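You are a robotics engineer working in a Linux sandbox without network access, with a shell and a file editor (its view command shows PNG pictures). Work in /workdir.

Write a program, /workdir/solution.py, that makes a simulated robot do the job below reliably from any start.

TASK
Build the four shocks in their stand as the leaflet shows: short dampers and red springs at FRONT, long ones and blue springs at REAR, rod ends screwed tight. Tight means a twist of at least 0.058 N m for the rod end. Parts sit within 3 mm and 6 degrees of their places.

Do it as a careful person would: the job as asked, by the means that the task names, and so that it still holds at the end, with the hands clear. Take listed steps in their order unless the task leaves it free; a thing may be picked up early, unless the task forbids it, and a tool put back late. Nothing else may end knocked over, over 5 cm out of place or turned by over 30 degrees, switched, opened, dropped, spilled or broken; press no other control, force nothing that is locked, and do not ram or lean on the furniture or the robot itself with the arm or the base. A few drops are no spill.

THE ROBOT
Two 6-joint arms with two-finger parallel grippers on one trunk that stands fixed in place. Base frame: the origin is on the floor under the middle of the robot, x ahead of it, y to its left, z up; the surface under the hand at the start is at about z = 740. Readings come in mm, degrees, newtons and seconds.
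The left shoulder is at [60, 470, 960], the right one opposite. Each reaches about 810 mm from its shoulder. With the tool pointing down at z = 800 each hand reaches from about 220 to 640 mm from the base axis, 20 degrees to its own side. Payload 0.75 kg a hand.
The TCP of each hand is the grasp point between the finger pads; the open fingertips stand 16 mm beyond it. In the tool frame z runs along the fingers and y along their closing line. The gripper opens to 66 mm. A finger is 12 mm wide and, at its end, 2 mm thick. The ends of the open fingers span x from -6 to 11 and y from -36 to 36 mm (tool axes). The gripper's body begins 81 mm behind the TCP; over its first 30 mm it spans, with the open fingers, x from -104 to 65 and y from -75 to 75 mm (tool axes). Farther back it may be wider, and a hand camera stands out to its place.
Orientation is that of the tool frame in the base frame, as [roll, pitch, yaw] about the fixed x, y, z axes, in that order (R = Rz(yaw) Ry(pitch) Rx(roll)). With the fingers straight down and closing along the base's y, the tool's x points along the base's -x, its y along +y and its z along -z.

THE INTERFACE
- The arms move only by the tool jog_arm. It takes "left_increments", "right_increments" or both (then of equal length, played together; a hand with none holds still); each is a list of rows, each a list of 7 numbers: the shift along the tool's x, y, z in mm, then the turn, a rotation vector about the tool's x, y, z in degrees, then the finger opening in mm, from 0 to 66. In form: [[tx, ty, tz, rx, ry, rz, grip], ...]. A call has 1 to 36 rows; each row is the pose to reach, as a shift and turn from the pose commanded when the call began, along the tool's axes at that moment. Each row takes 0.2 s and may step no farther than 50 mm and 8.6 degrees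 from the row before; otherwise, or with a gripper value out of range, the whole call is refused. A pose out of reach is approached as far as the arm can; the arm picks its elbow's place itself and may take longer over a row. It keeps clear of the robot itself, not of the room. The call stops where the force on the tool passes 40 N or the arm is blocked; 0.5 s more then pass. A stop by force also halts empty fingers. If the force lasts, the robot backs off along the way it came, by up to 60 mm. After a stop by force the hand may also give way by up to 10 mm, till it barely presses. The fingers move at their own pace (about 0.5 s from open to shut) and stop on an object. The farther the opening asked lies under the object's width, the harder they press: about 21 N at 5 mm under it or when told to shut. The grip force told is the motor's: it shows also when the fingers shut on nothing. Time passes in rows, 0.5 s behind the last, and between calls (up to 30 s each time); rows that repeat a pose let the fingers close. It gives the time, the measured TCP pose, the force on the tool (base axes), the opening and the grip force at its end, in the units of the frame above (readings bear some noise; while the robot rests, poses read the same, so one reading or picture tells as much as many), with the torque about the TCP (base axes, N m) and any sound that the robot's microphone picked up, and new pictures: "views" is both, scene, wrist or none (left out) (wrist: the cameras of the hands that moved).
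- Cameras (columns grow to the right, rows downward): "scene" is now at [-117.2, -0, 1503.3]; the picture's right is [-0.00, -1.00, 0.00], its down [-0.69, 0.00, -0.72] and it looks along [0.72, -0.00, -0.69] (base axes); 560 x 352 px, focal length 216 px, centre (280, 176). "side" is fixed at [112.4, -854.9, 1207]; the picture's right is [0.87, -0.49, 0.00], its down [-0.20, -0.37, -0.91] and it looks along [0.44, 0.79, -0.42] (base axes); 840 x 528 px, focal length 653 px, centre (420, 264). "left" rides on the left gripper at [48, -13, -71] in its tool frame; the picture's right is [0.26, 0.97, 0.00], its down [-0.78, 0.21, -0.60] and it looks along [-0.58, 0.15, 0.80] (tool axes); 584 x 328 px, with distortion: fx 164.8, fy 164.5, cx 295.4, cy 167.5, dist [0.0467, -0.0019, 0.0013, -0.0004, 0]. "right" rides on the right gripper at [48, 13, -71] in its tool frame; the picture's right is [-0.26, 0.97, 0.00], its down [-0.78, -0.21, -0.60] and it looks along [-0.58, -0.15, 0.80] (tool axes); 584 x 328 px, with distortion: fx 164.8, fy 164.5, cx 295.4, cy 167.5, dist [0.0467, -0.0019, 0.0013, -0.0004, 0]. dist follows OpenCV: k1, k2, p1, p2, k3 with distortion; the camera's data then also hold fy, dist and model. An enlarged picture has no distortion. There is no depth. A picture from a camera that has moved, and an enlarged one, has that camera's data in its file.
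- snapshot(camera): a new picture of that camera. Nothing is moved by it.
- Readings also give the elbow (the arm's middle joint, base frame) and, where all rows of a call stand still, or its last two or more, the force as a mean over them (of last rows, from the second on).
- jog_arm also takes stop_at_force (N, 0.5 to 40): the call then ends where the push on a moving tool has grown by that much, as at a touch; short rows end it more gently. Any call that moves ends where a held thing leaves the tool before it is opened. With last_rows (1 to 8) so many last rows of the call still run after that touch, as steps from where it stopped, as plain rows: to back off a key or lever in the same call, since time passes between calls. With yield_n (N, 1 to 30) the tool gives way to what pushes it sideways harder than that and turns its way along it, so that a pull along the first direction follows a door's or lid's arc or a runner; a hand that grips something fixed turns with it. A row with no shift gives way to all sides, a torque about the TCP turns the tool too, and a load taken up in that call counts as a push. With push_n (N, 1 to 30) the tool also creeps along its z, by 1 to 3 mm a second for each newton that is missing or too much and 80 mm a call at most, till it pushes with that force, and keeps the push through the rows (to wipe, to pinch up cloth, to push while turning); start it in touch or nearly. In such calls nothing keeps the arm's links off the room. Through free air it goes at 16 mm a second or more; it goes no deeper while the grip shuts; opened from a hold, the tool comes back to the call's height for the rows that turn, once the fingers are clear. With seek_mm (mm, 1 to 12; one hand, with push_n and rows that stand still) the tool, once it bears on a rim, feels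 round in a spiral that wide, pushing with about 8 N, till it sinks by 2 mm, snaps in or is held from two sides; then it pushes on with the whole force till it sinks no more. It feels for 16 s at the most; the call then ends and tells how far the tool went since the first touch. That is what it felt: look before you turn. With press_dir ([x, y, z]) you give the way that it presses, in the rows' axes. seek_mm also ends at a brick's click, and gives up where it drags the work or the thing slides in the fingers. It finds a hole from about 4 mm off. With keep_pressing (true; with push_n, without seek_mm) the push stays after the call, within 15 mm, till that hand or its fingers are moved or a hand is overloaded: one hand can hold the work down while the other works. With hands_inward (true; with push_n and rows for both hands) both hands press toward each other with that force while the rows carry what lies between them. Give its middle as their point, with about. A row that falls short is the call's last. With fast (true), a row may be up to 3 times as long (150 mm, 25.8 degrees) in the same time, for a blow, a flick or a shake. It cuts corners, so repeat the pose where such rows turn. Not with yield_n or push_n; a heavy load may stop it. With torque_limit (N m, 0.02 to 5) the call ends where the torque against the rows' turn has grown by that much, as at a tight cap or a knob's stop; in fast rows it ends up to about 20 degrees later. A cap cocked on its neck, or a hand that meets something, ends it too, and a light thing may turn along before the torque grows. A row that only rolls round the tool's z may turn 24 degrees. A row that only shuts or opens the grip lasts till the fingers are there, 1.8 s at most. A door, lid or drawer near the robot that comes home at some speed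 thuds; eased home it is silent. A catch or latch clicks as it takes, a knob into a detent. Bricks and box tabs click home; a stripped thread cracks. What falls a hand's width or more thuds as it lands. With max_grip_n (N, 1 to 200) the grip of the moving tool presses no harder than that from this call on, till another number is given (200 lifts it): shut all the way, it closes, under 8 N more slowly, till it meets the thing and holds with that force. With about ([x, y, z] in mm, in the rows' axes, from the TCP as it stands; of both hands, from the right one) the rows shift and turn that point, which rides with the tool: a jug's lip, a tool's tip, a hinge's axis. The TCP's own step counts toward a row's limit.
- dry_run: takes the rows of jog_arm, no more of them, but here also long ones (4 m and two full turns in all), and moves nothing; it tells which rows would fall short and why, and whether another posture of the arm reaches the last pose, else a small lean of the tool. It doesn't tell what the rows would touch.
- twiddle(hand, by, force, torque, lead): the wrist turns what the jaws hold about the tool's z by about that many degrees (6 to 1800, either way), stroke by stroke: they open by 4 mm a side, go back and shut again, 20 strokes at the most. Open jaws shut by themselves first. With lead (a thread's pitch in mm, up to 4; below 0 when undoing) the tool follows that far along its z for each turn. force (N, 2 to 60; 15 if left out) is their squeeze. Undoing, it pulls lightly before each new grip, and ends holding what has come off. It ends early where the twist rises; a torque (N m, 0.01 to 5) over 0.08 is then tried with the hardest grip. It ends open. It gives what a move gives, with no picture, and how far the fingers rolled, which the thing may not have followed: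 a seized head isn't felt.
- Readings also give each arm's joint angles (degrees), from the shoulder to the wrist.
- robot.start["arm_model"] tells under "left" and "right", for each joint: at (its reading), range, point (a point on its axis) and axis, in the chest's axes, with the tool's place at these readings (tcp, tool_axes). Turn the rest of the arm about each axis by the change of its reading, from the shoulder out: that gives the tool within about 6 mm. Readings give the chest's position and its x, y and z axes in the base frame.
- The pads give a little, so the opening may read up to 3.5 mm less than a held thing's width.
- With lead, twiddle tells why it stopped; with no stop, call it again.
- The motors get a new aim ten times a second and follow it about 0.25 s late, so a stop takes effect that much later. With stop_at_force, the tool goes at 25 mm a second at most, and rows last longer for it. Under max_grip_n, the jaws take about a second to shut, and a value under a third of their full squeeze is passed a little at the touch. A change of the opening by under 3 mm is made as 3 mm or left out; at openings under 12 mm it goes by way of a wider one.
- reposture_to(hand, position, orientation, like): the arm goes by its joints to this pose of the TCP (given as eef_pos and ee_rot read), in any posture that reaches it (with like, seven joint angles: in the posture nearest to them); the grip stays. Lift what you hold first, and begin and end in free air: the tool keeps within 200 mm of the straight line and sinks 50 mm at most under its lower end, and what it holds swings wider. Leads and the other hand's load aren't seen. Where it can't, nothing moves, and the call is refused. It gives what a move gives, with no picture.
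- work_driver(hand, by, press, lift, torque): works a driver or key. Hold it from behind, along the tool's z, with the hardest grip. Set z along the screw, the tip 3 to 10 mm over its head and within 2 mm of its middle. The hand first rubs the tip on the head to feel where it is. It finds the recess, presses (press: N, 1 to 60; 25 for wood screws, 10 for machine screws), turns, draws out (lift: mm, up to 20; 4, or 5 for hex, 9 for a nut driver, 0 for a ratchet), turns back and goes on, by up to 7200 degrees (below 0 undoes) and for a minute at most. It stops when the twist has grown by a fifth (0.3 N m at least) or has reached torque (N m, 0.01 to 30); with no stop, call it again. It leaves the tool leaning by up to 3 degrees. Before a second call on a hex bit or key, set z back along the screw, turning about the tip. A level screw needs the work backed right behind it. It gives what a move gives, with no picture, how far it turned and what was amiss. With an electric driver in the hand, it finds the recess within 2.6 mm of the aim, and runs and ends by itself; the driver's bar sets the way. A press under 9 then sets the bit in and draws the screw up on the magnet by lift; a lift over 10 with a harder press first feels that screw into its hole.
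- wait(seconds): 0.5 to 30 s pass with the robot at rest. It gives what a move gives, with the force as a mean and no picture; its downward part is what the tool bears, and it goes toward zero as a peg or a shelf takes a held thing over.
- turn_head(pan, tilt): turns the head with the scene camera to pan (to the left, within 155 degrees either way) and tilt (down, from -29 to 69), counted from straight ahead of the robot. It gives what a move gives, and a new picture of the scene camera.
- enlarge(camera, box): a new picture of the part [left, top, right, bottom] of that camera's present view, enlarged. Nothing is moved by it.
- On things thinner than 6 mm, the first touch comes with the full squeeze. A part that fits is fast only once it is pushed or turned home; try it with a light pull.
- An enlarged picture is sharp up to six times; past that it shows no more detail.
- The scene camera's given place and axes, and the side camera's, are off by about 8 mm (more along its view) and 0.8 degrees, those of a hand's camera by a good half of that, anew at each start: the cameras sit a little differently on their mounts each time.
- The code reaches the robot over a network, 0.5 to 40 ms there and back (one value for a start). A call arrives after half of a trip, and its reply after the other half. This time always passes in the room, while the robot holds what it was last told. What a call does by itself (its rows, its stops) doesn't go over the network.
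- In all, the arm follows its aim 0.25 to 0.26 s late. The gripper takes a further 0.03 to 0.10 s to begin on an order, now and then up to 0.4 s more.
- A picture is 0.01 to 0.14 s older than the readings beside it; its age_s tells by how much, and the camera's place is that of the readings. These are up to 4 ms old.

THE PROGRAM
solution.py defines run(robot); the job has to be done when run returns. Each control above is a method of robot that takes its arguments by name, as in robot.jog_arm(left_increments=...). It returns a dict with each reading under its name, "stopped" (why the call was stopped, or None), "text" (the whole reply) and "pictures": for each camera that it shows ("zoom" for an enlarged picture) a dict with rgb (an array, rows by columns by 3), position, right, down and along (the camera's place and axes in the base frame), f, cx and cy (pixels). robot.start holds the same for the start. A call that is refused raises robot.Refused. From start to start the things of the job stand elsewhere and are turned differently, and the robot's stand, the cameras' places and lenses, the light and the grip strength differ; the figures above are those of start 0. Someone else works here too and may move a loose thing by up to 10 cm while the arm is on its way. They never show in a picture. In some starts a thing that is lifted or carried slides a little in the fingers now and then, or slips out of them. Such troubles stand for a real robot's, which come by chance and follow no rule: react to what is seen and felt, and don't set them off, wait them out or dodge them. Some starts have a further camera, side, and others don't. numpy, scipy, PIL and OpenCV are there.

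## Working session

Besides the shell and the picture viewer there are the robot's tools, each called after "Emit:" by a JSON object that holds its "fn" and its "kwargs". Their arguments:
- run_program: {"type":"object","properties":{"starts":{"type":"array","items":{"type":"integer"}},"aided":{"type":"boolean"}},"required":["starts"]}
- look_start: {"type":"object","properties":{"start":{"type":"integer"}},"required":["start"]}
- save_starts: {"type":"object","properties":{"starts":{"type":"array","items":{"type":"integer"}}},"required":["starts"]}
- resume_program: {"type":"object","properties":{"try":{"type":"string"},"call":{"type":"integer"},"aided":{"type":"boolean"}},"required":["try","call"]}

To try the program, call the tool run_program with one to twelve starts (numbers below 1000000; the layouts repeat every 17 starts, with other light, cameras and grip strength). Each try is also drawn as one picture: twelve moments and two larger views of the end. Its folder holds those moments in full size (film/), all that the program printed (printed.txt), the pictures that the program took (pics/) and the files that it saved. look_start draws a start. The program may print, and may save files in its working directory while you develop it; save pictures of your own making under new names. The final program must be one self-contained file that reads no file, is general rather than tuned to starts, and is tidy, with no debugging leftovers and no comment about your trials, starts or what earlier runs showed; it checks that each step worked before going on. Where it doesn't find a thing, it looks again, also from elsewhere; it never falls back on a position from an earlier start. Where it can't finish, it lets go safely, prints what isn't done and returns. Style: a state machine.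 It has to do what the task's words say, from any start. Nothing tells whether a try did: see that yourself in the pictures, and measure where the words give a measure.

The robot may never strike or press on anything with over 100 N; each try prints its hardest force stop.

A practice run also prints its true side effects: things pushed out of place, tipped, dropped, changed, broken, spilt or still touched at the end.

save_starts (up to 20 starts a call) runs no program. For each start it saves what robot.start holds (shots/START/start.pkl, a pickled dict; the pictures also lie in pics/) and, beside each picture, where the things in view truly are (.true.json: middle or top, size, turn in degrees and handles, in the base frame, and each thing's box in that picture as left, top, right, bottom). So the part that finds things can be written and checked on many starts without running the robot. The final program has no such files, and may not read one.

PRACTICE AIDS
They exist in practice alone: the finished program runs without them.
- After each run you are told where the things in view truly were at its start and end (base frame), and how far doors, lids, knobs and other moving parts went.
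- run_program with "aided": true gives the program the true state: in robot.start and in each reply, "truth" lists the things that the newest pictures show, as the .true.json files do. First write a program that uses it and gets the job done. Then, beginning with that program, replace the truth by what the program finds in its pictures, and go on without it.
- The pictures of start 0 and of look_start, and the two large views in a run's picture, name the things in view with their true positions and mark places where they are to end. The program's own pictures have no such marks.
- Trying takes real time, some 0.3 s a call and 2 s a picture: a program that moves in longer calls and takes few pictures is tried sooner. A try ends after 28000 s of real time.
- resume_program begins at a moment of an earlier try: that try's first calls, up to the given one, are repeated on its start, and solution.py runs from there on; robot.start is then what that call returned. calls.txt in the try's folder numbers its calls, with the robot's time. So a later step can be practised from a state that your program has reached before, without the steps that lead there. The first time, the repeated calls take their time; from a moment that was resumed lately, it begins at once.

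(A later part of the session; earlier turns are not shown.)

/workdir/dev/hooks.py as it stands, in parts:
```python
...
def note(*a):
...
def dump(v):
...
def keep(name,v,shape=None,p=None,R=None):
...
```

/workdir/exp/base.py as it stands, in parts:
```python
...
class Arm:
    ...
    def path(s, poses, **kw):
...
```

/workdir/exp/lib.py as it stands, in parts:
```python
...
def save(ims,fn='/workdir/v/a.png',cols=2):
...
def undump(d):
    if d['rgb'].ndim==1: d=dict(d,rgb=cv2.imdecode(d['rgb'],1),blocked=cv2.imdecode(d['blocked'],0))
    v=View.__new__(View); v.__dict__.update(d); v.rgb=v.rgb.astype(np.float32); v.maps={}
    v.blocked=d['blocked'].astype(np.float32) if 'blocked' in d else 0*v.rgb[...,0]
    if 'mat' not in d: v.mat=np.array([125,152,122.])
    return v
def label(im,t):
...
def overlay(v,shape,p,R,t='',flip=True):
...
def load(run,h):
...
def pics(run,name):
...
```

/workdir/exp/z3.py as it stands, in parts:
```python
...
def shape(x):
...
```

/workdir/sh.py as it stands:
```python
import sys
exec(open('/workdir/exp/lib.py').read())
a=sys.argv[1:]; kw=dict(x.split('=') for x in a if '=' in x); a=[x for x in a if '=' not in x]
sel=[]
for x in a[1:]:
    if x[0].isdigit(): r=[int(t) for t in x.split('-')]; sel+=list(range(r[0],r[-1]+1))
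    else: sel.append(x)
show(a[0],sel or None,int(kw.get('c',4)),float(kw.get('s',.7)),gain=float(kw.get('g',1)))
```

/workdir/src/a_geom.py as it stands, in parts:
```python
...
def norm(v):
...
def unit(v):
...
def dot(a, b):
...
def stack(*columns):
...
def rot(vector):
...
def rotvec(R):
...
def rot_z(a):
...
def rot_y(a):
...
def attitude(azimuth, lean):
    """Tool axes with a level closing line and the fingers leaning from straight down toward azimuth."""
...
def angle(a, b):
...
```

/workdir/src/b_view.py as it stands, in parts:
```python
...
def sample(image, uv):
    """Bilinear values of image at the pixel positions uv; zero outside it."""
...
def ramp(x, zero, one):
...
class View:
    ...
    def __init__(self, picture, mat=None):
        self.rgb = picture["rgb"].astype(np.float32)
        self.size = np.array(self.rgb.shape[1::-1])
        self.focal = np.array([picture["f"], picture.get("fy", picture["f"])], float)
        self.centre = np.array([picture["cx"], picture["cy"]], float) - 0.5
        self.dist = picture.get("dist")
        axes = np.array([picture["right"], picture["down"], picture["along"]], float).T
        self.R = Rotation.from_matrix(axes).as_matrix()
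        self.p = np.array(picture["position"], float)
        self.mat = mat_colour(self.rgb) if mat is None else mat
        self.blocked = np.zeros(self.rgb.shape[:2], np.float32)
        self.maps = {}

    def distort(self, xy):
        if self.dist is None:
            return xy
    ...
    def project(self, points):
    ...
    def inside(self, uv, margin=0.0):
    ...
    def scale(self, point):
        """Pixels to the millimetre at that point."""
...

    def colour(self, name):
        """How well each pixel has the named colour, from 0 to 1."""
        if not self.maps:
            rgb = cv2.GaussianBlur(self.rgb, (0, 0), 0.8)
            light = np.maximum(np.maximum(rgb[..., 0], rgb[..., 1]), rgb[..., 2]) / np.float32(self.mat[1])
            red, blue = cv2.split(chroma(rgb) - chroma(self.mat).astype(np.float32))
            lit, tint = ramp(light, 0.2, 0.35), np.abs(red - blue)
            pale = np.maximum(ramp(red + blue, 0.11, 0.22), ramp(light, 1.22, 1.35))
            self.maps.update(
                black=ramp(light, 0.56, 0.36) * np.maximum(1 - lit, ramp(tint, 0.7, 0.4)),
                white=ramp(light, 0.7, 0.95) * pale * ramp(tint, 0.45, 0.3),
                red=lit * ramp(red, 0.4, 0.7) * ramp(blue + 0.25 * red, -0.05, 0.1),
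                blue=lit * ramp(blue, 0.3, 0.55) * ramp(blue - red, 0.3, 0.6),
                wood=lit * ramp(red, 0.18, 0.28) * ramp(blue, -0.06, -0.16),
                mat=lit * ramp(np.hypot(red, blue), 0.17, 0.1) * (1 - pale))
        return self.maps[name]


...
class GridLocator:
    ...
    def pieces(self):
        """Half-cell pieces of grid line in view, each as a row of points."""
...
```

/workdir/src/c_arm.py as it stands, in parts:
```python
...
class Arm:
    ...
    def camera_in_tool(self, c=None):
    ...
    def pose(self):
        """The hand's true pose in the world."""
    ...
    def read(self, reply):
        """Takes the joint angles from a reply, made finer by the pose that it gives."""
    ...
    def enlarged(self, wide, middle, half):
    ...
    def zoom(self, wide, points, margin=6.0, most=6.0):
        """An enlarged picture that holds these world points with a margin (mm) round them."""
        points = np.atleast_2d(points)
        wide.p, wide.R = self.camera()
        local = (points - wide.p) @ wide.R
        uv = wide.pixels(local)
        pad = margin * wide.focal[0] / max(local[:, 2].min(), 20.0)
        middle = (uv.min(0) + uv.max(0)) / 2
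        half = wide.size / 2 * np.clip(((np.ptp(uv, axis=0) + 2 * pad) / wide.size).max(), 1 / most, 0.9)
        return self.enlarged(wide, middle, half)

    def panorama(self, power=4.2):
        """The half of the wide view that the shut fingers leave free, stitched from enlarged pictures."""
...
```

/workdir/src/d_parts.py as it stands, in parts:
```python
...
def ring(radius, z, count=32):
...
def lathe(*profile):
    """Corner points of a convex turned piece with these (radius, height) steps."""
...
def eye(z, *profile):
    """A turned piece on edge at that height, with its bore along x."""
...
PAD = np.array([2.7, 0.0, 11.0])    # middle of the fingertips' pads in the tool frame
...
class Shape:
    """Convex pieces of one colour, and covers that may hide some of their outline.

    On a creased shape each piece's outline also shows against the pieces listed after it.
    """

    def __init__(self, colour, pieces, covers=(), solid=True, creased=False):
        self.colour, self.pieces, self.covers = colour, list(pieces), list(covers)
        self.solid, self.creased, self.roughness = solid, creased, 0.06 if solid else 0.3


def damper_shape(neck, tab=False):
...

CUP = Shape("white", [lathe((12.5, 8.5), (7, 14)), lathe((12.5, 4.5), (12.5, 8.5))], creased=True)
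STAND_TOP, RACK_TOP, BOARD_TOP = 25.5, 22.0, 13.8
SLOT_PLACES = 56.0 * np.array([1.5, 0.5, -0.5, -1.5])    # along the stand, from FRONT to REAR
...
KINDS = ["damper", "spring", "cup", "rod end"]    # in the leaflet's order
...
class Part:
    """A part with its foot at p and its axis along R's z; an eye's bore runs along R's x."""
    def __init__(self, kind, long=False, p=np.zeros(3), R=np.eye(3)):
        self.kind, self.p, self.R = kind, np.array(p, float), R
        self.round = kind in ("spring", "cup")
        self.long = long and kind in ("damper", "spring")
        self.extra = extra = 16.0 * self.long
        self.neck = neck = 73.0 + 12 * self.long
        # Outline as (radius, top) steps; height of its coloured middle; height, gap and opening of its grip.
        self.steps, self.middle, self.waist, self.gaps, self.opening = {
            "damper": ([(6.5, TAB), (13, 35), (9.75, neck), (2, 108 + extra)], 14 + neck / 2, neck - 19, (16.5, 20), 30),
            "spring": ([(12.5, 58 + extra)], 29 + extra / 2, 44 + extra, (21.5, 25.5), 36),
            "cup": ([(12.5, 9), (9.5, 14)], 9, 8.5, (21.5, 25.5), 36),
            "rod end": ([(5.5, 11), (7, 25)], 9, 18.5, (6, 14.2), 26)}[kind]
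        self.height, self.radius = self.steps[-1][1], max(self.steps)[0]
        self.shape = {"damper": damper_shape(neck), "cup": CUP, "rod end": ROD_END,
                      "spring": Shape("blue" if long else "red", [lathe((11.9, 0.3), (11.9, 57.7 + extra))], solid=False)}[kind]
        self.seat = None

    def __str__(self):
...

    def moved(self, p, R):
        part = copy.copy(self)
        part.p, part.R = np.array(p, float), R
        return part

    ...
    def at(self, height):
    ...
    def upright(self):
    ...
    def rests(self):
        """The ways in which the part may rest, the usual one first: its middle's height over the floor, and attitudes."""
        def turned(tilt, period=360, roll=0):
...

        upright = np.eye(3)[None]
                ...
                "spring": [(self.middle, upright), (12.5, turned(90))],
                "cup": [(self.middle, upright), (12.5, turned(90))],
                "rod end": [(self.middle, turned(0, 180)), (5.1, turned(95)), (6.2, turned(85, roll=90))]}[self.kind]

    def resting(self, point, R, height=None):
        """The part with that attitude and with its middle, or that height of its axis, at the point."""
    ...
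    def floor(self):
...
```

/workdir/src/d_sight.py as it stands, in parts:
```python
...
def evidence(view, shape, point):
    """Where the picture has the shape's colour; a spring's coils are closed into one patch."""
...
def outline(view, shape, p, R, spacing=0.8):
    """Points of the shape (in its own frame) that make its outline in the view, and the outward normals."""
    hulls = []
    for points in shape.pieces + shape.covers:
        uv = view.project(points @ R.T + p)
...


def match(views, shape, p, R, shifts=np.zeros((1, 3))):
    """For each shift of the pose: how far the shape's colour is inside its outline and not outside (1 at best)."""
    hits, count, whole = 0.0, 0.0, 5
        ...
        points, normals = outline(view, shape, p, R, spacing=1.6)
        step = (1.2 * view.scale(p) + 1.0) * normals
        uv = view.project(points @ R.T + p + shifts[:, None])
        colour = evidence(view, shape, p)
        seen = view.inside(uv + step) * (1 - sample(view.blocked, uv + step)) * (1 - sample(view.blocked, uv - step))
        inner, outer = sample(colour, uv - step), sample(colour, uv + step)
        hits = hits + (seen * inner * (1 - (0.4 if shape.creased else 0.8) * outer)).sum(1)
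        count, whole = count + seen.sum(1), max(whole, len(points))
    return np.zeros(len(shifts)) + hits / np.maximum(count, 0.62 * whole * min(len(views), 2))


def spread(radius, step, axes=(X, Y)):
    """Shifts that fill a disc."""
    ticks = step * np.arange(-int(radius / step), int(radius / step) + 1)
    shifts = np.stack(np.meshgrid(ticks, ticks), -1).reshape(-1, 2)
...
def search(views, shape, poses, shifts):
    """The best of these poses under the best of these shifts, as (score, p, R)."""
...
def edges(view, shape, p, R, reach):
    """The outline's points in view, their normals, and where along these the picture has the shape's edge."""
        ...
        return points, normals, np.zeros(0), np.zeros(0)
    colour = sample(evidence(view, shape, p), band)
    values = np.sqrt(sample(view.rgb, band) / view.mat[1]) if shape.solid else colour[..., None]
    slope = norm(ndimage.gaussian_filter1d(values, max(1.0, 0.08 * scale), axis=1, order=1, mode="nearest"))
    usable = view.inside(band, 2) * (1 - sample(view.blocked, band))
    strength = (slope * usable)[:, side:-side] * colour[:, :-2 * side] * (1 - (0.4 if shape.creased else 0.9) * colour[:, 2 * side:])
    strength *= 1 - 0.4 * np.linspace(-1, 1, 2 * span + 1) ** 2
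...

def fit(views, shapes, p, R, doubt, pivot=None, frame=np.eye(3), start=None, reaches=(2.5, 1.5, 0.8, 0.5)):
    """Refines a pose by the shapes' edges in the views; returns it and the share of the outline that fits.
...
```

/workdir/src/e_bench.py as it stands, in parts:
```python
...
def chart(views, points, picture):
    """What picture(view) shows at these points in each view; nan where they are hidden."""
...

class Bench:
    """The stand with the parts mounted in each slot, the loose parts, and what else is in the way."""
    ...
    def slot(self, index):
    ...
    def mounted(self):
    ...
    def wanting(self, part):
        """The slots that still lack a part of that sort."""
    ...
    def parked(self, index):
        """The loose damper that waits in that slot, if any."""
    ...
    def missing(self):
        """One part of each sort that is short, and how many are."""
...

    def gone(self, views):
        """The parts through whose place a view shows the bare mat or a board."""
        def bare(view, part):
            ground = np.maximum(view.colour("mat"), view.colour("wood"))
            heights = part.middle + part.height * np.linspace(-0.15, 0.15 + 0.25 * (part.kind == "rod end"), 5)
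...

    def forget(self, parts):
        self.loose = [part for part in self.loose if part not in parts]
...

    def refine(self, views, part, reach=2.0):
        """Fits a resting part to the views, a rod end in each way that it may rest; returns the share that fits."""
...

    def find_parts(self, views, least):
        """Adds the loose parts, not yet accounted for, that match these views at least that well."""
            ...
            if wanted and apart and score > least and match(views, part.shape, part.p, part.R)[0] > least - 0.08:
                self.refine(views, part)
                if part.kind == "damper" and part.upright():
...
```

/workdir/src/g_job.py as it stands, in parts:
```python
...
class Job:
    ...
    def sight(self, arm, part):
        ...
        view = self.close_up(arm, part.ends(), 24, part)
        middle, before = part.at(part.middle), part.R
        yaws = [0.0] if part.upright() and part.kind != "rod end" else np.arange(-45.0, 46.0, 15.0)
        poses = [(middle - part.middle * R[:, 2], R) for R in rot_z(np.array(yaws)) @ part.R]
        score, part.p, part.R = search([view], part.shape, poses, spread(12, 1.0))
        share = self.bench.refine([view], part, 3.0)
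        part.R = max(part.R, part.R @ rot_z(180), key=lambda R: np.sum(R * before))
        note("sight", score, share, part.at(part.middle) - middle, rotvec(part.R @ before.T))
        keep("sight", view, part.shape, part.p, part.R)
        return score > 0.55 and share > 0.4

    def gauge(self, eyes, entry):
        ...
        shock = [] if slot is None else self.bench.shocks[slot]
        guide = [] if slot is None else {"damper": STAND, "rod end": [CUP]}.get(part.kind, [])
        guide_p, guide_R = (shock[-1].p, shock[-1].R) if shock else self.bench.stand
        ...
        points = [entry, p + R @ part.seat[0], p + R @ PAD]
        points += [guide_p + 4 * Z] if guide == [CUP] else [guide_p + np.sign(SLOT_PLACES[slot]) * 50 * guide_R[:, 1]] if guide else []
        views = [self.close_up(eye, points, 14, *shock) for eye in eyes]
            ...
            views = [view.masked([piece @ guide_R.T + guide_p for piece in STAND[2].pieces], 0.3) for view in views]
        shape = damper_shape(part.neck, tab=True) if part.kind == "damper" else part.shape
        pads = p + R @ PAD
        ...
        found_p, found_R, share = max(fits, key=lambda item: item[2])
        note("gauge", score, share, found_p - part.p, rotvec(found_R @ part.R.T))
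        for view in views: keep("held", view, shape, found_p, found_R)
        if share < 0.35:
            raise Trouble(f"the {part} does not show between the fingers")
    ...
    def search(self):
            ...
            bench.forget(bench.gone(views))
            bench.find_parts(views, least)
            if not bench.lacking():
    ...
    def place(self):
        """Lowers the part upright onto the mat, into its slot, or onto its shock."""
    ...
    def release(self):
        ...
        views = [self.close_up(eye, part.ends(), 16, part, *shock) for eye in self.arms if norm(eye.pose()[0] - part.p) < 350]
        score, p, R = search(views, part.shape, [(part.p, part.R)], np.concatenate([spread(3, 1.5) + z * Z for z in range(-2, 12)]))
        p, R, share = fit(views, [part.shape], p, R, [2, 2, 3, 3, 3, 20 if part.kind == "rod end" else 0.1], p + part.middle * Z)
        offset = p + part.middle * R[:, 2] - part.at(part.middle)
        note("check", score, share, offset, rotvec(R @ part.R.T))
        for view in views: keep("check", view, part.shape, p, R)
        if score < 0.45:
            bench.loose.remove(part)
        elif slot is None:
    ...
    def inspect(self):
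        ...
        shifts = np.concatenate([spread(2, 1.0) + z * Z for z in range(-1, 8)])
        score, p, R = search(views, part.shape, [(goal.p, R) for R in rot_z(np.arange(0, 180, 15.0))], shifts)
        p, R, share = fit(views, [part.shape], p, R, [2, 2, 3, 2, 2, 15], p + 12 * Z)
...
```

```bash
cd /workdir && cat > nt.sh <<'E'
#!/bin/sh
# nt.sh RUN from to
awk -v a=${2:-0} -v b=${3:-999} '/^HOP (turn )?[0-9]/{h=($2=="turn")?$3:$2} h>=a&&h<=b' runs/$1/notes.txt | grep -v "^gone \[\]\|guide\|^carried\|^watch\|^calib" | sed 's/^  parts.*//' | cut -c1-${W:-130} | awk '/^HOP/{printf "\n"} NF{printf "%s; ",$0} END{print ""}' | sed 's/-0\.0\([,)]\)/0\1/g; s/\([(,]\)0\.0\([,)]\)/\10\2/g'
E
chmod +x nt.sh; ./nt.sh 035_start1 2 4; ./nt.sh 035_start9 1 6; ./nt.sh 035_start0 11 13; python3 sh.py 035_start1 h3_check h2_check c=4 s=.6; cp v/a.png v/b.png;  python3 sh.py 035_start0 h11_held h12_held h11_sight c=4 s=.6
```

```text
HOP 2 D(597,340) L -85/35>-83/35#2 c2 @137; sight 0.78 0.81 (0.3,0,-0.1) (0,0,0); grip 0.52 18.1; gauge 0.61 0.89 (2.3,0.7,-0.3) (0.2,-1.4,6.1); depth 15.2 34:(0.9,-0.9,1.7)(1.8,1.0,-15.2); check 0.87 0.87 (0.2,-0.5,-0.3) (0,-0.2,0); 
HOP 3 D(593,244) L -10/55>-8/55#3 c14 @189; sight 0.95 0.87 (1.4,0.3,-0.5) (0,0,0); grip 0.29 18.1; gauge 0.79 0.93 (0.7,0.9,-0.2) (-0.1,-0.9,5.3); depth 4.3 19:(-0.5,-0.6,0.7)(1.1,1.2,-4.3); gauge 0.85 0.98 (-0.1,-0.1,-0.3) (0.1,0.2,3.2); depth 15.7 24:(-0.7,0.8,1.7)(1.4,1.0,-15.7); check 0.38 0.82 (-0.2,-0.7,0.1) (-1.2,0.4,0); search 6 [('long damper', 1)]; 
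HOP 4 d(595,292) L -25/25>-23/25#0 c1 @373; sight 0.71 0.69 (0.6,0.5,-0.2) (0,0.0,0); grip 0.51 18.1; gauge 0.46 0.95 (0.3,1.6,-0.4) (0.5,-0.5,-8.8); gauge 0.55 0.95 (0.2,-0.3,-0.1) (0.1,0.4,0.2); depth 15.7 23:(0.8,-0.1,1.9)(1.5,1.1,-15.7); check 0.89 0.84 (0.3,-0.6,-0.3) (-0.3,0.4,0); 

HOP 1 e_(573,-90) RP 22/25>82/25(414,-139)_ c46 @148; sight 0.92 0.98 (0.5,-0.2,-0.6) (-36.5,82.8,-5.4); 
HOP 2 e_(574,-90) RP -165/-25>52/-25(294,-143)_ c47 @152; sight 0.85 0.92 (-0.3,0.2,-0.1) (0,0.0,-0.5); grip 0.47 24.3; laid -0.63; search 6 []; 
HOP 3 c(611,-15) R 52/50>98/50(290,140) c40 @286; sight 0.81 0.43 (1.7,1.2,-0.8) (0,0,0); grip 0.84 23.4; gauge 0.44 0.61 (1.4,-4.6,4.7) (-23.5,-1.4,0.3); gauge 0.52 0.56 (-0.9,2.8,-2.6) (15.3,1.6,0.1); depth -2.4 31:(1.2,-0.7,1.8)(1.9,-0.7,2.4); gauge 0.52 0.18 (0.2,5.7,-5.8) (30.0,0.6,1.2); TROUBLE place the cup does not show between the fingers; 
HOP away c(289,138) RP 97/58>45/-30(349,-146)_ c2 @336; laid -0.03; search 2 []; 
HOP 4 D(583,354) L -91/30>-83/30#2 c2 @389; sight 0.84 0.85 (0.5,-0.1,-0.3) (0,0,0); grip 0.87 18.1; gauge 0.75 0.95 (0,-1.1,0.3) (-0.2,0.2,-4.4); depth 14.3 36:(1.1,-0.1,2.5)(2.0,-1.7,-14.3); check 0.87 0.82 (0,-0.3,-0.2) (0.1,0.1,0); 
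HOP 5 D(570,259) L -16/70>-8/70#3 c21 @444; sight 0.99 0.87 (2.0,0.4,-0.6) (0,0,0); grip 0.56 18.1; gauge 0.76 0.97 (0.5,-0.6,2.1) (-0.8,-1.0,5.1); depth 14.0 29:(1.0,-0.5,1.2)(1.9,-0.2,-14.0); check 0.39 0.94 (-0.8,-2.4,0.4) (-0.9,0.5,0); search 6 [('long damper', 1)]; 
HOP 6 d(577,306) L -53/25>-45/25#1 c1 @606; sight 0.81 0.81 (0.9,-0.1,-0.3) (0,0.0,0); grip 0.89 18.1; gauge 0.48 0.90 (0.1,-0.6,0.8) (-0.7,0.1,-12.0); gauge 0.33 0.91 (0.1,0.2,0.1) (0.2,0.1,0.7); depth 14.6 21:(-1.3,-0.1,2.4)(1.3,-0.5,-14.6); check 0.89 0.80 (-0.6,-0.5,0) (-0.5,1.4,0); 

HOP 11 S(290,140) R 68/30>38/30#3 c0 @684; sight 0.95 0.93 (0.2,0.3,-0.2) (0,0,0); grip 0.74 23.4; gauge 0.89 0.90 (1.6,0.7,2.7) (0.8,-1.6,0); depth 49.6 20:(-0.7,0.1,-0.2)(-0.1,0,-21.7); check 0.85 0.88 (-0.1,-0.8,-1.3) (0.3,-0.3,0); 
HOP 12 c(446,-56) L -45/30>-45/30#0 c2 @734; sight 0.91 0.99 (-0.2,0.2,0.3) (0,0,0); grip 1.5 23.7; gauge 0.45 0.31 (5.1,-3.8,-0.1) (-4.4,-8.6,-0.5); TROUBLE place the cup does not show between the fingers; 
HOP away c(505,35) LP -45/30>60/30(356,143) c2 @754; laid 1.6; search 2 []; 
HOP 13 c(354,70) R 60/25>38/25#3 c2 @813; sight 0.90 0.96 (-0.2,-0.7,0) (0,0,0); grip 0.90 23.4; gauge 0.54 0.36 (8.4,4.4,-4.1) (17.0,-17.0,-0.7); gauge 0.67 0.33 (6.8,3.9,-8.7) (12.1,-18.4,1.7); TROUBLE place the cup does not show between the fingers; 
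HOP away c(504,-132) RP 38/1>52/0(356,-71) c2 @837; laid 1.2; search 2 []; 
```

View /workdir/v/a.png

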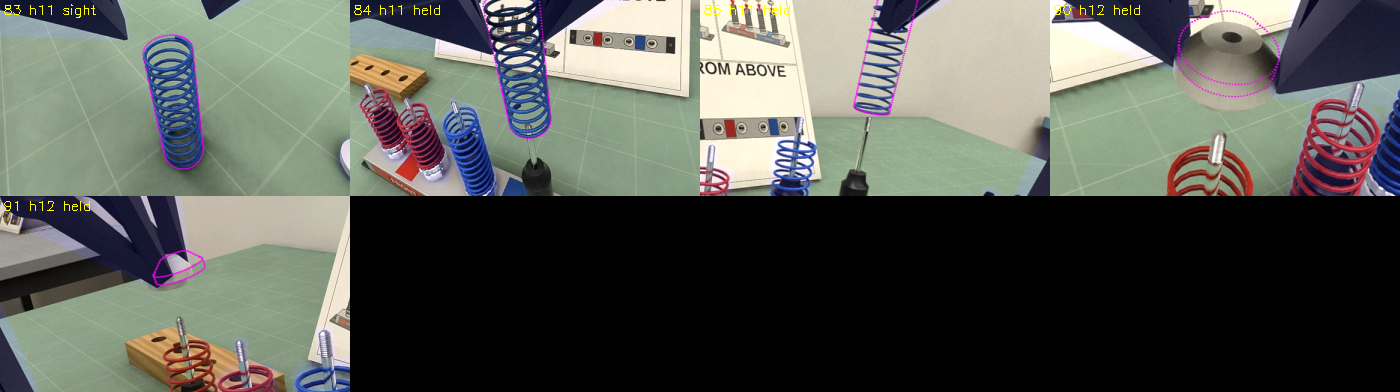

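```bash
cd /workdir && cat > /tmp/t.py <<'E'
exec(open('/workdir/exp/lib.py').read())
out=[]
for run in sorted(glob.glob('/workdir/runs/035*')):
    N=open(run+'/notes.txt').read().split('\n'); run=os.path.basename(run)
    for l in N:
        w=l.split()
        if l.startswith('HOP') and w[1].isdigit() and w[2][0]=='c':
            h=int(w[1]); V=pics(run,'h%d_held'%h)
            if V: out.append((run,h,l,V))
pickle.dump(out,open('/tmp/cups.pkl','wb')); print([(o[0][-1],o[1],len(o[3])) for o in out])
ims=[]
for run,h,l,V in [out[i] for i in (0,1,2,4,-8,-5,-3,-1)]:
    for v,p,R in V[:2]:
        c=v.project(p+7*R[:,2]); s=v.scale(p); d=np.arange(-22,22,1/6)*s
        ims.append(label(sample(v.rgb,c-np.stack(np.meshgrid(d,d[20:-20]),-1)),'%s h%d %.0fpx'%(run[-1],h,s)))
save(ims,cols=6)
E
python3 /tmp/t.py
```

```text
[('0', 1, 4), ('0', 12, 2), ('0', 13, 4), ('0', 14, 2), ('0', 15, 4), ('0', 16, 2), ('0', 17, 4), ('0', 18, 4), ('0', 19, 2), ('0', 20, 4), ('0', 21, 4), ('0', 22, 2), ('0', 23, 4), ('0', 24, 4), ('0', 25, 2), ('0', 26, 2), ('0', 27, 4), ('0', 28, 4), ('0', 29, 2), ('0', 30, 4), ('0', 31, 4), ('0', 32, 2), ('0', 33, 4), ('0', 34, 4), ('0', 35, 4), ('0', 36, 4), ('0', 37, 4), ('0', 38, 4), ('0', 39, 4), ('0', 40, 4), ('0', 41, 2), ('2', 1, 4), ('4', 1, 4), ('4', 13, 2), ('4', 14, 4), ('4', 15, 2), ('4', 17, 4), ('9', 3, 6)]
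```

View /workdir/v/a.png

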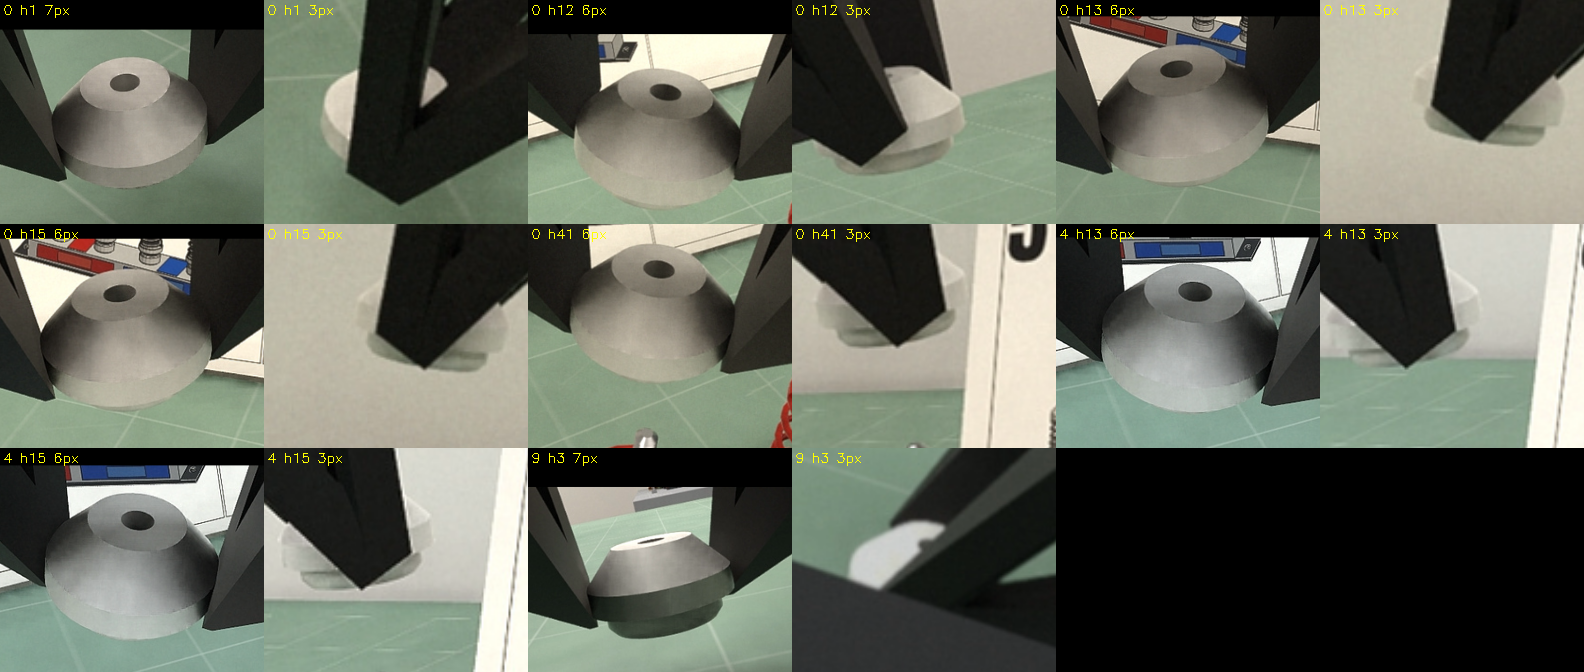

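View /workdir/v/b.png

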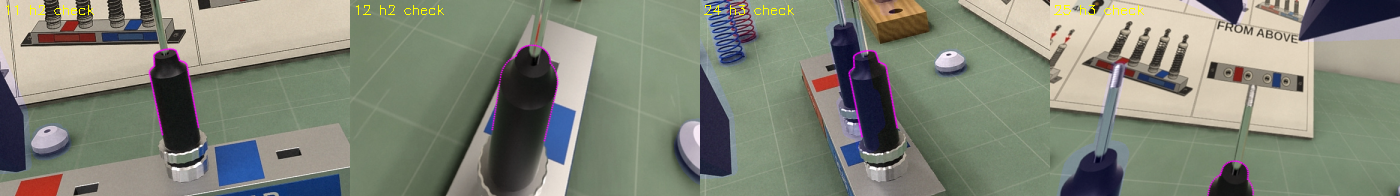

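```bash
cd /workdir && python3 - <<'E'
s=open('src/d_sight.py').read()
s=s.replace('''    hulls = []
    for points in shape.pieces + shape.covers:''','''    hulls, from_below = [], shape.creased and (view.p - p) @ R[:, 2] < 7
    for points in shape.pieces[::-1 if from_below else 1] + shape.covers:''')
s=s.replace('''def match(views, shape, p, R, shifts=np.zeros((1, 3))):
    """For each shift of the pose: how far the shape's colour is inside its outline and not outside (1 at best)."""''','''def match(views, shape, p, R, shifts=np.zeros((1, 3))):
    """For each shift of the pose: how far the shape's colour, or any contrast, ends at its outline (1 at best)."""''')
s=s.replace('''        step = (1.2 * view.scale(p) + 1.0) * normals
''','''        step = ((1.2 if shape.colour else 0.5) * view.scale(p) + 1.0) * normals
''')
s=s.replace('''        colour = evidence(view, shape, p)
        seen = view.inside(uv + step) * (1 - sample(view.blocked, uv + step)) * (1 - sample(view.blocked, uv - step))
        inner, outer = sample(colour, uv - step), sample(colour, uv + step)
        hits = hits + (seen * inner * (1 - (0.4 if shape.creased else 0.8) * outer)).sum(1)
''','''        seen = view.inside(uv + step) * (1 - sample(view.blocked, uv + step)) * (1 - sample(view.blocked, uv - step))
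        if shape.colour:
            inner, outer = (sample(evidence(view, shape, p), uv + side) for side in (-step, step))
            edge = inner * (1 - (0.4 if shape.creased else 0.8) * outer)
        else:
            across, along = (norm(np.log((sample(view.smooth(), uv + side) + 8) / (sample(view.smooth(), uv - side) + 8)))
                             for side in (step, step[:, ::-1] * [-1, 1]))
            edge = ramp(across - 1.5 * along, 0.01, 0.12)
        hits = hits + (seen * edge).sum(1)
''')
s=s.replace("np.maximum(count, 0.62 * whole * min(len(views), 2))","np.maximum(count, views[0].demand * whole * min(len(views), 2))")
s=s.replace('''    colour = sample(evidence(view, shape, p), band)
''','''    colour = sample(evidence(view, shape, p), band) if shape.colour else np.ones(band.shape[:2])
''')
s=s.replace("* (1 - (0.4 if shape.creased else 0.9) * colour[:, 2 * side:])","* (1 - (0.4 if shape.creased else 0.9) * colour[:, 2 * side:])")
open('src/d_sight.py','w').write(s)
s=open('src/b_view.py').read()
s=s.replace('''        self.maps = {}

''','''        self.maps = {}
        self.demand = 0.62    # the share of an outline that has to be in view for a full match

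''',1)
s=s.replace('''    def colour(self, name):
        """How well each pixel has the named colour, from 0 to 1."""
        if not self.maps:
            rgb = cv2.GaussianBlur(self.rgb, (0, 0), 0.8)
''','''    def smooth(self):
        if "smooth" not in self.maps:
            self.maps["smooth"] = cv2.GaussianBlur(self.rgb, (0, 0), 0.8)
        return self.maps["smooth"]

    def colour(self, name):
        """How well each pixel has the named colour, from 0 to 1."""
        if name not in self.maps:
            rgb = self.smooth()
''')
open('src/b_view.py','w').write(s)
s=open('src/d_parts.py').read()
s=s.replace('''STAND_TOP, RACK''','''CUP_EDGES = Shape(None, [ring(2.3, 14), ring(7, 14), *CUP.pieces, lathe((10.2, 0), (10.2, 4.5)), ring(10.2, 0)], creased=True)
STAND_TOP, RACK''',1)
s=s.replace('''    """Convex pieces of one colour, and covers that may hide some of their outline.

    On a creased shape each piece's outline also shows against the pieces listed after it.''','''    """Convex pieces of one colour (None: known by edges alone), and covers that may hide some of their outline.

    On a creased shape the pieces are listed from the top down, and each also shows against those behind it.''')
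s=s.replace('''        self.seat = None
''','''        self.detail = {"damper": damper_shape(neck, tab=True), "cup": CUP_EDGES}.get(kind, self.shape)
        self.seat = None
''')
open('src/d_parts.py','w').write(s)
s=open('exp/lib.py').read()
s=s.replace("    if 'mat' not in d:","    if 'demand' not in d: v.demand=0.62 if v.rgb.shape[1]>600 else 0.25\n    if 'mat' not in d:")
open('exp/lib.py','w').write(s)
E
cat > /tmp/t.py <<'E'
exec(open('/workdir/exp/lib.py').read())
out=pickle.load(open('/tmp/cups.pkl','rb')); ims=[]
for n,(run,h,l,V) in enumerate([out[i] for i in (0,1,2,3,4,5,6,7,-8,-7,-6,-5,-4,-3,-2,-1)]):
    j=load(run,h); A=j.arms[l.split()[3]=='L']; V=[v for v,*_ in V[:2]]
    for v in V: v.demand=.25
    seat,axes=A.camera_in_tool(); lean=float(l.split()[4].split('/')[-1].split('#')[0].split('(')[0])
    # tool pose from the own camera: approximate via zoom axes is not valid, so use nominal attitude
    az=float(l.split()[4].split('>')[1].split('/')[0]); R=attitude(az,lean); p=V[0].p-R@seat; pads=p+R@PAD
    part=Part('cup',p=pads-8.5*Z)
    poses=[(pads+turn@(part.p-pads),turn@part.R) for turn in rot(np.arange(-24.,25,6)[:,None]*R[:,1])]
    sc,fp,fR=search(V,CUP_EDGES,poses,np.concatenate([spread(8,1.,(R[:,0],R[:,2]))+y*R[:,1] for y in (-1,0,1)]))
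    fp,fR,sh=fit(V,[CUP_EDGES],fp,fR,[3,3,3,5,5,.1],pads)
    print(run[-1],h,'%.2f %.2f'%(sc,sh),((fp+8.5*fR[:,2]-pads)@rot_z(az)).round(1),(rotvec(fR)@rot_z(az)).round(1),end=' | ')
    if n%2:
      for v in V:
        c=v.project(fp+7*fR[:,2]); s=v.scale(p); d=np.arange(-20,20,1/6)*s
        ims.append(label(sample(overlay(v,CUP_EDGES,fp,fR,flip=False),c-np.stack(np.meshgrid(d,d[25:-25]),-1)),'%s h%d'%(run[-1],h)))
save(ims,cols=6)
E
python3 /tmp/t.py
```

```text
0 1 0.69 0.57 [ 0.3 -0.2  0.6] [ 1.4 15.2  0.1] | 0 12 0.63 0.61 [-0.8 -0.  -1. ] [ 1.1 13.1  0.1] | 0 13 0.59 0.67 [-0.9 -0.7 -0.5] [-1.5 -0.3  0. ] | 0 14 0.57 0.65 [-0.  -0.3  1.9] [ 0.4 -0.8  0. ] | 0 15 0.60 0.69 [-0.  -1.   0.6] [-2.8 -2.  -0. ] | 0 16 0.59 0.71 [ 0.5 -0.4  1.1] [ 0.8 -0.9  0. ] | 0 17 0.54 0.68 [ 0.8 -1.4  1.4] [-0.7 13.  -0.1] | 0 18 0.58 0.72 [-0.1 -0.2  0.6] [ 2.6 -0.6  0. ] | 0 41 0.60 0.59 [ 0.7 -0.6  1.3] [-0.2 -0.1 -0. ] | 2 1 0.70 0.61 [ 0.1  1.2 -1.9] [ 0.6 -1.6 -0. ] | 4 1 0.69 0.69 [ 0.2  0.5 -0.6] [ 0.6 -2.  -0. ] | 4 13 0.53 0.63 [ 0.3 -0.8  0.5] [ 2.9 -2.6  0. ] | 4 14 0.61 0.72 [ 0.2 -0.5  0.3] [-3.4 -1.5  0.2] | 4 15 0.56 0.47 [0.4 0.2 0.2] [ 8.6 -6.7 -0.5] | 4 17 0.62 0.69 [-0.3 -0.5  0.4] [-2.1 -0.2 -0. ] | 9 3 0.79 0.67 [-2.5 -0.4 -1. ] [ 0.1 -1.5  0. ] | 
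```

View /workdir/v/a.png

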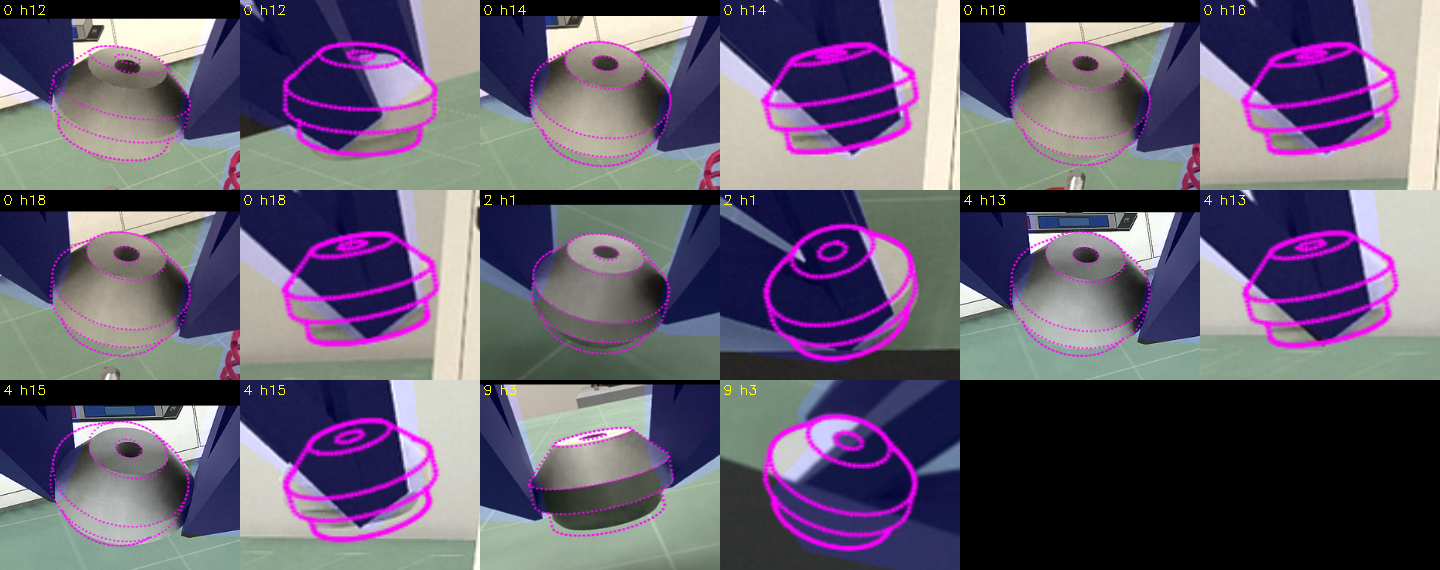

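```bash
cd /workdir && cat > /tmp/t.py <<'E'
exec(open('/workdir/exp/lib.py').read())
out=pickle.load(open('/tmp/cups.pkl','rb')); cases=[]
for n,(run,h,l,V) in enumerate([out[i] for i in (0,1,2,3,4,5,6,7,-8,-7,-6,-5,-4,-3,-2,-1)]):
    j=load(run,h); A=j.arms[l.split()[3]=='L']; V=[v for v,*_ in V[:2]]
    for v in V: v.demand=.25
    seat,axes=A.camera_in_tool(); lean=float(l.split()[4].split('/')[-1].split('#')[0].split('(')[0])
    az=float(l.split()[4].split('>')[1].split('/')[0]); R=attitude(az,lean); p=V[0].p-R@seat; pads=p+R@PAD
    sc,fp,fR=search(V,CUP_EDGES,[(pads-8.5*Z,np.eye(3))],np.concatenate([spread(5,.5,(R[:,0],R[:,2]))+y*R[:,1] for y in (-1,-.5,0,.5,1)]))
    fp,fR,sh=fit(V,[CUP_EDGES],fp,fR,[1,1,1,2,2,.1],pads,reaches=(1,.6))
    cases.append([V,fp,fR,pads,R,az])
pickle.dump(cases,open('/tmp/cupcases.pkl','wb'))
def shape(d): return Shape(None,[ring(d[0],14),ring(d[1],14),lathe((d[2],d[3]),(d[1],14)),lathe((d[2],d[4]),(d[2],d[3])),lathe((d[5],d[6]),(d[5],d[4])),ring(d[5],d[6])],creased=True)
d=np.array([2.3,7,12.5,8.5,4.5,10.2,0.])
for it in range(5):
    S=shape(d); rows=[]
    for k,c in enumerate(cases):
        for v in c[0]:
            pts,nr,seen,q=edges(v,S,c[1],c[2],1.0 if it<3 else .6); r=norm(pts[:,:2]); z=pts[:,2]
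            circ=np.array([(0,7),(1,7),(2,3),(2,4),(5,6)]); D=np.r_[d,14]
            e=np.hypot(r[:,None]-D[circ[:,0]],z[:,None]-D[circ[:,1]]); m=(e.min(1)<.1)&(q>.3)
            rows.append((k,v,unit(pts[m,:2]),circ[e.argmin(1)[m]],nr[m],seen[m]))
    def f(x):
        D=np.r_[x[:7],14]; o=[]
        for k,v,u,ci,nr,seen in rows:
            y=x[7+5*k:12+5*k]; c=cases[k]; P=np.c_[u*D[ci[:,0],None],D[ci[:,1]]]@(rot([y[3],y[4],0])@c[2]).T+c[1]+y[:3]
            o.append((seen-dot(v.project(P),nr))/(0.08*v.scale(c[1])+.5))
        return np.concatenate(o+[x[7:]/2])
    x=least_squares(f,np.r_[d,np.zeros(5*len(cases))],loss='cauchy',max_nfev=8).x; d=x[:7]; print(d)
    for k,c in enumerate(cases): y=x[7+5*k:12+5*k]; c[1]=c[1]+y[:3]; c[2]=rot([y[3],y[4],0])@c[2]
print([(rotvec(c[2])@rot_z(c[5])).round()[:2].tolist() for c in cases])
E
python3 /tmp/t.py
```

```text
[ 2.31  7.01 12.47  7.96  3.87  9.8   0.08]
[ 2.32  7.05 12.49  7.89  3.81  9.11 -0.03]
[ 2.32  7.05 12.48  7.88  3.8   8.83 -0.14]
[ 2.32  7.05 12.47  7.87  3.8   8.74 -0.18]
[ 2.32  7.05 12.48  7.88  3.82  8.74 -0.16]
[[-0.0, 0.0], [1.0, 1.0], [0.0, 1.0], [0.0, -0.0], [-0.0, -0.0], [0.0, 0.0], [-0.0, -0.0], [1.0, 0.0], [1.0, 0.0], [-0.0, 1.0], [0.0, 0.0], [1.0, -1.0], [-0.0, -0.0], [0.0, 0.0], [-0.0, 0.0], [0.0, 1.0]]
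```

```bash
cd /workdir && python3 - <<'E'
s=open('src/d_parts.py').read()
s=s.replace("lathe((12.5, 8.5), (7, 14)), lathe((12.5, 4.5), (12.5, 8.5))]","lathe((12.5, 7.9), (7.05, 14)), lathe((12.5, 3.8), (12.5, 7.9))]")
s=s.replace("[ring(2.3, 14), ring(7, 14), *CUP.pieces, lathe((10.2, 0), (10.2, 4.5)), ring(10.2, 0)]","[ring(2.3, 14), ring(7.05, 14), *CUP.pieces, lathe((8.75, -0.1), (10, 3.8)), ring(8.75, -0.1)]")
open('src/d_parts.py','w').write(s)
s=open('src/d_sight.py').read()
s=s.rstrip('\n')+'''


def locate(views, shape, poses, shifts, doubt, pivot, yaws=(0.0,)):
    """Searches round each pose and fits the likeliest finds, turning them round that height of their axis.

    Returns the best as (p, R, match, share of the outline that fits).
    """
    finds = sorted((search(views, shape, [pose], shifts) for pose in poses), key=lambda find: -find[0])[:4]
    fits = [fit(views, [shape], p, R @ rot_z(yaw), doubt, p + pivot * R[:, 2]) for _, p, R in finds for yaw in yaws]
    return max(((p, R, match(views, shape, p, R)[0], share) for p, R, share in fits), key=lambda find: find[2] + 2 * find[3])

'''
open('src/d_sight.py','w').write(s)
E
cat > /tmp/t.py <<'E'
exec(open('/workdir/exp/lib.py').read())
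import time
cases=pickle.load(open('/tmp/cupcases.pkl','rb')); rng=np.random.default_rng(0); t=time.time()
for V,_,_,pads,R,az in cases:
    t0=rot(R[:,1]*rng.uniform(-10,10)); p0=pads-8.5*t0[:,2]+R@rng.uniform(-1,1,3)*[3,0.5,3]
    poses=[(pads+turn@(p0-pads),turn@t0) for turn in rot(np.arange(-24.,25,6)[:,None]*R[:,1])]
    fp,fR,sc,sh=locate(V,CUP_EDGES,poses,spread(8,1.,(R[:,0],R[:,2])),[3,3,3,5,5,.1],8.5)
    print('%.2f %.2f'%(sc,sh),((fp+8.5*fR[:,2]-pads)@rot_z(az)).round(1),round(angle(fR[:,2],Z)),end=' | ')
print(time.time()-t)
E
python3 /tmp/t.py
```

```text
0.86 0.97 [ 0.7 -0.2 -0.4] 0 | 0.79 0.91 [-0.5 -0.2 -2.2] 1 | 0.73 0.89 [ 0.  -0.7 -0.9] 1 | 0.70 0.94 [ 1.  -0.1  1.3] 0 | 0.64 0.88 [ 0.9 -0.9  0. ] 0 | 0.68 0.89 [ 1.2 -0.3  0.7] 1 | 0.59 0.90 [ 1.5 -1.2  0.1] 1 | 0.71 0.94 [ 0.7 -0.2  0.2] 1 | 0.70 0.91 [ 1.2 -0.4  1.1] 1 | 0.82 0.96 [ 0.5  1.2 -2. ] 0 | 0.82 0.97 [ 0.8  0.5 -0.9] 0 | 0.63 0.86 [ 0.7 -0.9  0.2] 1 | 0.71 0.94 [ 1.  -0.4 -0.3] 0 | 0.66 0.77 [-0.5 -0.8  0.2] 1 | 0.80 0.95 [ 0.6 -0.6 -0.1] 1 | 0.87 0.89 [-2.1 -0.6 -0.9] 1 | 2.2772340774536133
```

```bash
cd /workdir && python3 - <<'E'
def edit(fn):
    global s,name
    name=fn; s=open(fn).read()
def done(): open(name,'w').write(s)
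def sub(a,b,n=1):
    global s
    assert a in s,a; s=s.replace(a,b) if n==0 else s.replace(a,b,n)
def rep(a,b,new):
    global s
    i=s.index(a); j=s.index(b,i); s=s[:i]+new+s[j:]
open('/workdir/exp/ed.py','w').write('''def edit(fn):
    global s,name
    name='/workdir/src/'+fn; s=open(name).read()
def done(): open(name,'w').write(s)
def sub(a,b,n=1):
    global s
    assert a in s,a; s=s.replace(a,b) if n==0 else s.replace(a,b,n)
def rep(a,b,new):
    global s
    i=s.index(a); j=s.index(b,i) if b else len(s); s=s[:i]+new+s[j:]
''')
edit('src/d_parts.py')
sub('''        self.detail = {"damper": damper_shape(neck, tab=True), "cup": CUP_EDGES}.get(kind, self.shape)
''','')
sub('''    def moved(self''','''    def detail(self, held=False):
        """The shape by which the part is measured; a standing damper's tab is hidden in its slot."""
        if self.kind == "damper" and (held or not self.upright()):
            return damper_shape(self.neck, tab=True)
        return CUP_EDGES if self.kind == "cup" else self.shape

    def moved(self''')
sub('''"cup": [(self.middle, upright), (12.5, turned(90))],''','''"cup": [(self.middle, upright), (11.9, turned(60)), (12.5, turned(90)), (8.5, turned(130)), (5.0, rot_y(180)[None])],''')
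done()
edit('src/c_arm.py')
sub('''        return self.enlarged(wide, middle, half)

''','''        view = self.enlarged(wide, middle, half)
        view.demand = 0.25
        return view

''')
done()
edit('src/d_sight.py')
sub("[:4]\n","[:5]\n")
done()
edit('src/e_bench.py')
rep('    def refine','    def find_parts','''    def refine(self, views, part, reach):
        """Fits a resting part to the views, in the ways that it may rest; returns the match and the share that fits."""
        middle, rests = part.at(part.middle), part.rests()
        poses = [part.moved(part.p, R) for R in rests[0][1] @ part.R] if part.upright() else []
        if part.kind == "cup" or not part.upright():
            ground = np.r_[middle[:2], self.floor(middle)]
            poses += [part.resting(ground + height * Z, R) for height, attitudes in rests[part.kind != "cup":] for R in attitudes
                      if part.kind == "cup" or angle(R[:, 2], part.R[:, 2]) < 50]
        rolls = np.arange(0, 180, 12.0) if part.kind == "damper" and not part.upright() else [0.0]
        turn = 0.1 if part.upright() and part.kind in KINDS[:2] else 15
        part.p, part.R, *quality = locate(views, part.detail(), [(pose.p, pose.R) for pose in poses], spread(reach, 1.0),
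                                          [2, 2, 0.5, 0.05, 0.05, turn], part.middle, rolls)
        return quality

    def find_mounted(self, views):
        """Adds the missing parts that these views show at their places in the stand."""
        for index, shock in enumerate(self.shocks):
            if len(shock) < len(KINDS) and not self.parked(index):
                due = [self.due(index, KINDS[len(shock)], long) for long in ([None] if shock else [False, True])]
                score, part = max(((match(views, part.shape, part.p, part.R)[0], part) for part in due), key=lambda item: item[0])
                if score > 0.55 and any(str(sort) == str(part) for sort, _ in self.missing()) and not bare(views, part):
                    (shock if index in self.wanting(part) else self.loose).append(part)

''')
sub("self.refine(views, part)","self.refine(views, part, 2.0)")
rep('    def gone(self','    def forget(','''    def gone(self, views):
        return [part for part in self.loose + self.mounted() if bare(views, part)]

''')
sub('''class Bench:''','''def bare(views, part):
    """Whether some view shows the mat or a board through the part's place."""
    heights = part.middle + part.height * np.linspace(-0.15, 0.15 + 0.25 * (part.kind == "rod end"), 5)
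    for view in views:
        points = np.array([part.at(h) + spread(3.1, 1.5, view.R.T[:2]) for h in heights])
        ground = chart([view], points, lambda view: np.maximum(view.colour("mat"), view.colour("wood")))
        own = chart([view], points, lambda view: evidence(view, part.shape, part.p))
        if part.radius * view.scale(part.p) > 3 and ground.mean() > 0.75 and own.mean() < 0.05:
            return True
    return False


class Bench:''')
done()
edit('src/g_job.py')
rep('''        middle, before = part.at(part.middle), part.R
        yaws''','''        part.R = max(''','''        middle, before = part.at(part.middle), part.R
        score, share = self.bench.refine([view], part, 12.0)
''')
sub('''keep("sight", view, part.shape,''','''keep("sight", view, part.detail(),''')
sub("score > 0.55 and share > 0.4","score > 0.5 and share > 0.45")
sub('"rod end": [CUP]}','"rod end": [CUP_EDGES]}'); sub('guide == [CUP]','guide == [CUP_EDGES]')
rep('''        shape = damper_shape(part.neck''','''        note("gauge"''','''        shape, pads = part.detail(held=True), p + R @ PAD
        poses = [(pads + turn @ (part.p - pads), turn @ part.R) for turn in rot(np.arange(-24.0, 25.0, 6.0)[:, None] * R[:, 1])]
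        found_p, found_R, score, share = locate(views, shape, poses, spread(8, 1.0, (R[:, 0], R[:, 2])), [3, 3, 3, 5, 5, 0.1 if part.round else 8],
                                                part.waist, [-20, -7, 7, 20] if part.kind == "damper" else [0])
''')
sub("if share < 0.35:","if share < 0.5:")
rep('''        score, p, R = search(views, part.shape, [(part.p, part.R)]''','''        offset =''','''        shifts = np.concatenate([spread(3, 1.0) + z * Z for z in range(-2, 12)])
        p, R, score, share = locate(views, part.detail(), [(part.p, part.R)], shifts, [2, 2, 3, 3, 3, 20 * (part.kind == "rod end") + 0.1], part.middle)
''')
sub('keep("check", view, part.shape,','keep("check", view, part.detail(),')
sub('''        if score < 0.45:
            bench.loose.remove(part)''','''        if score < 0.35 or share < 0.4:
            bench.loose.remove(part)''')
rep('''        score, p, R = search(views, part.shape, [(goal.p, R)''','''        offset =''','''        p, R, score, share = locate(views, part.shape, [(goal.p, R) for R in part.rests()[0][1]], shifts, [2, 2, 3, 2, 2, 15], 12)
''')
sub('''            bench.find_parts(views, least)''','''            bench.find_mounted(views)
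            bench.find_parts(views, least)''')
done()
E
cat exp/sv1.py; python3 - <<'E'
import numpy as np
# cup rests: profile points (r,z); middle at z=9
P=np.array([(8.75,-.1),(12.5,3.8),(12.5,7.9),(7.05,14)])
for a,b in zip(P,P[1:]):
    d=b-a; n=np.array([d[1],-d[0]])/np.hypot(*d); print(np.degrees(np.arctan2(n[0],-n[1])).round(1),((a-[0,9])@n).round(1),'com along',((np.array([0,6.5])-a)@d/(d@d)).round(2))
E
```

```text
exec(open('/workdir/exp/lib.py').read())
import time
for n in map(int,sys.argv[1:]):
    V,cal=pano(n); W=wides(n); t=time.time(); B=Bench(); B.find_stand(V); B.find_table(V+W)
    for k,least in enumerate((.8,.7,.5)):
        V=pano(n,range(k+1))[0]; B.find_boards(V); B.find_parts(V,least)
        if not B.missing(): break
    print(n,k,'%.1f s'%(time.time()-t),compare(B,n),[str(p) for p in B.gone(V)],[str(p) for p in B.gone(W[:2])])
    pickle.dump((B,cal),open('/tmp/bench%d.pkl'%n,'wb'))
46.1 12.6 com along -0.24
90.0 12.5 com along 0.66
131.8 8.6 com along 0.89
```

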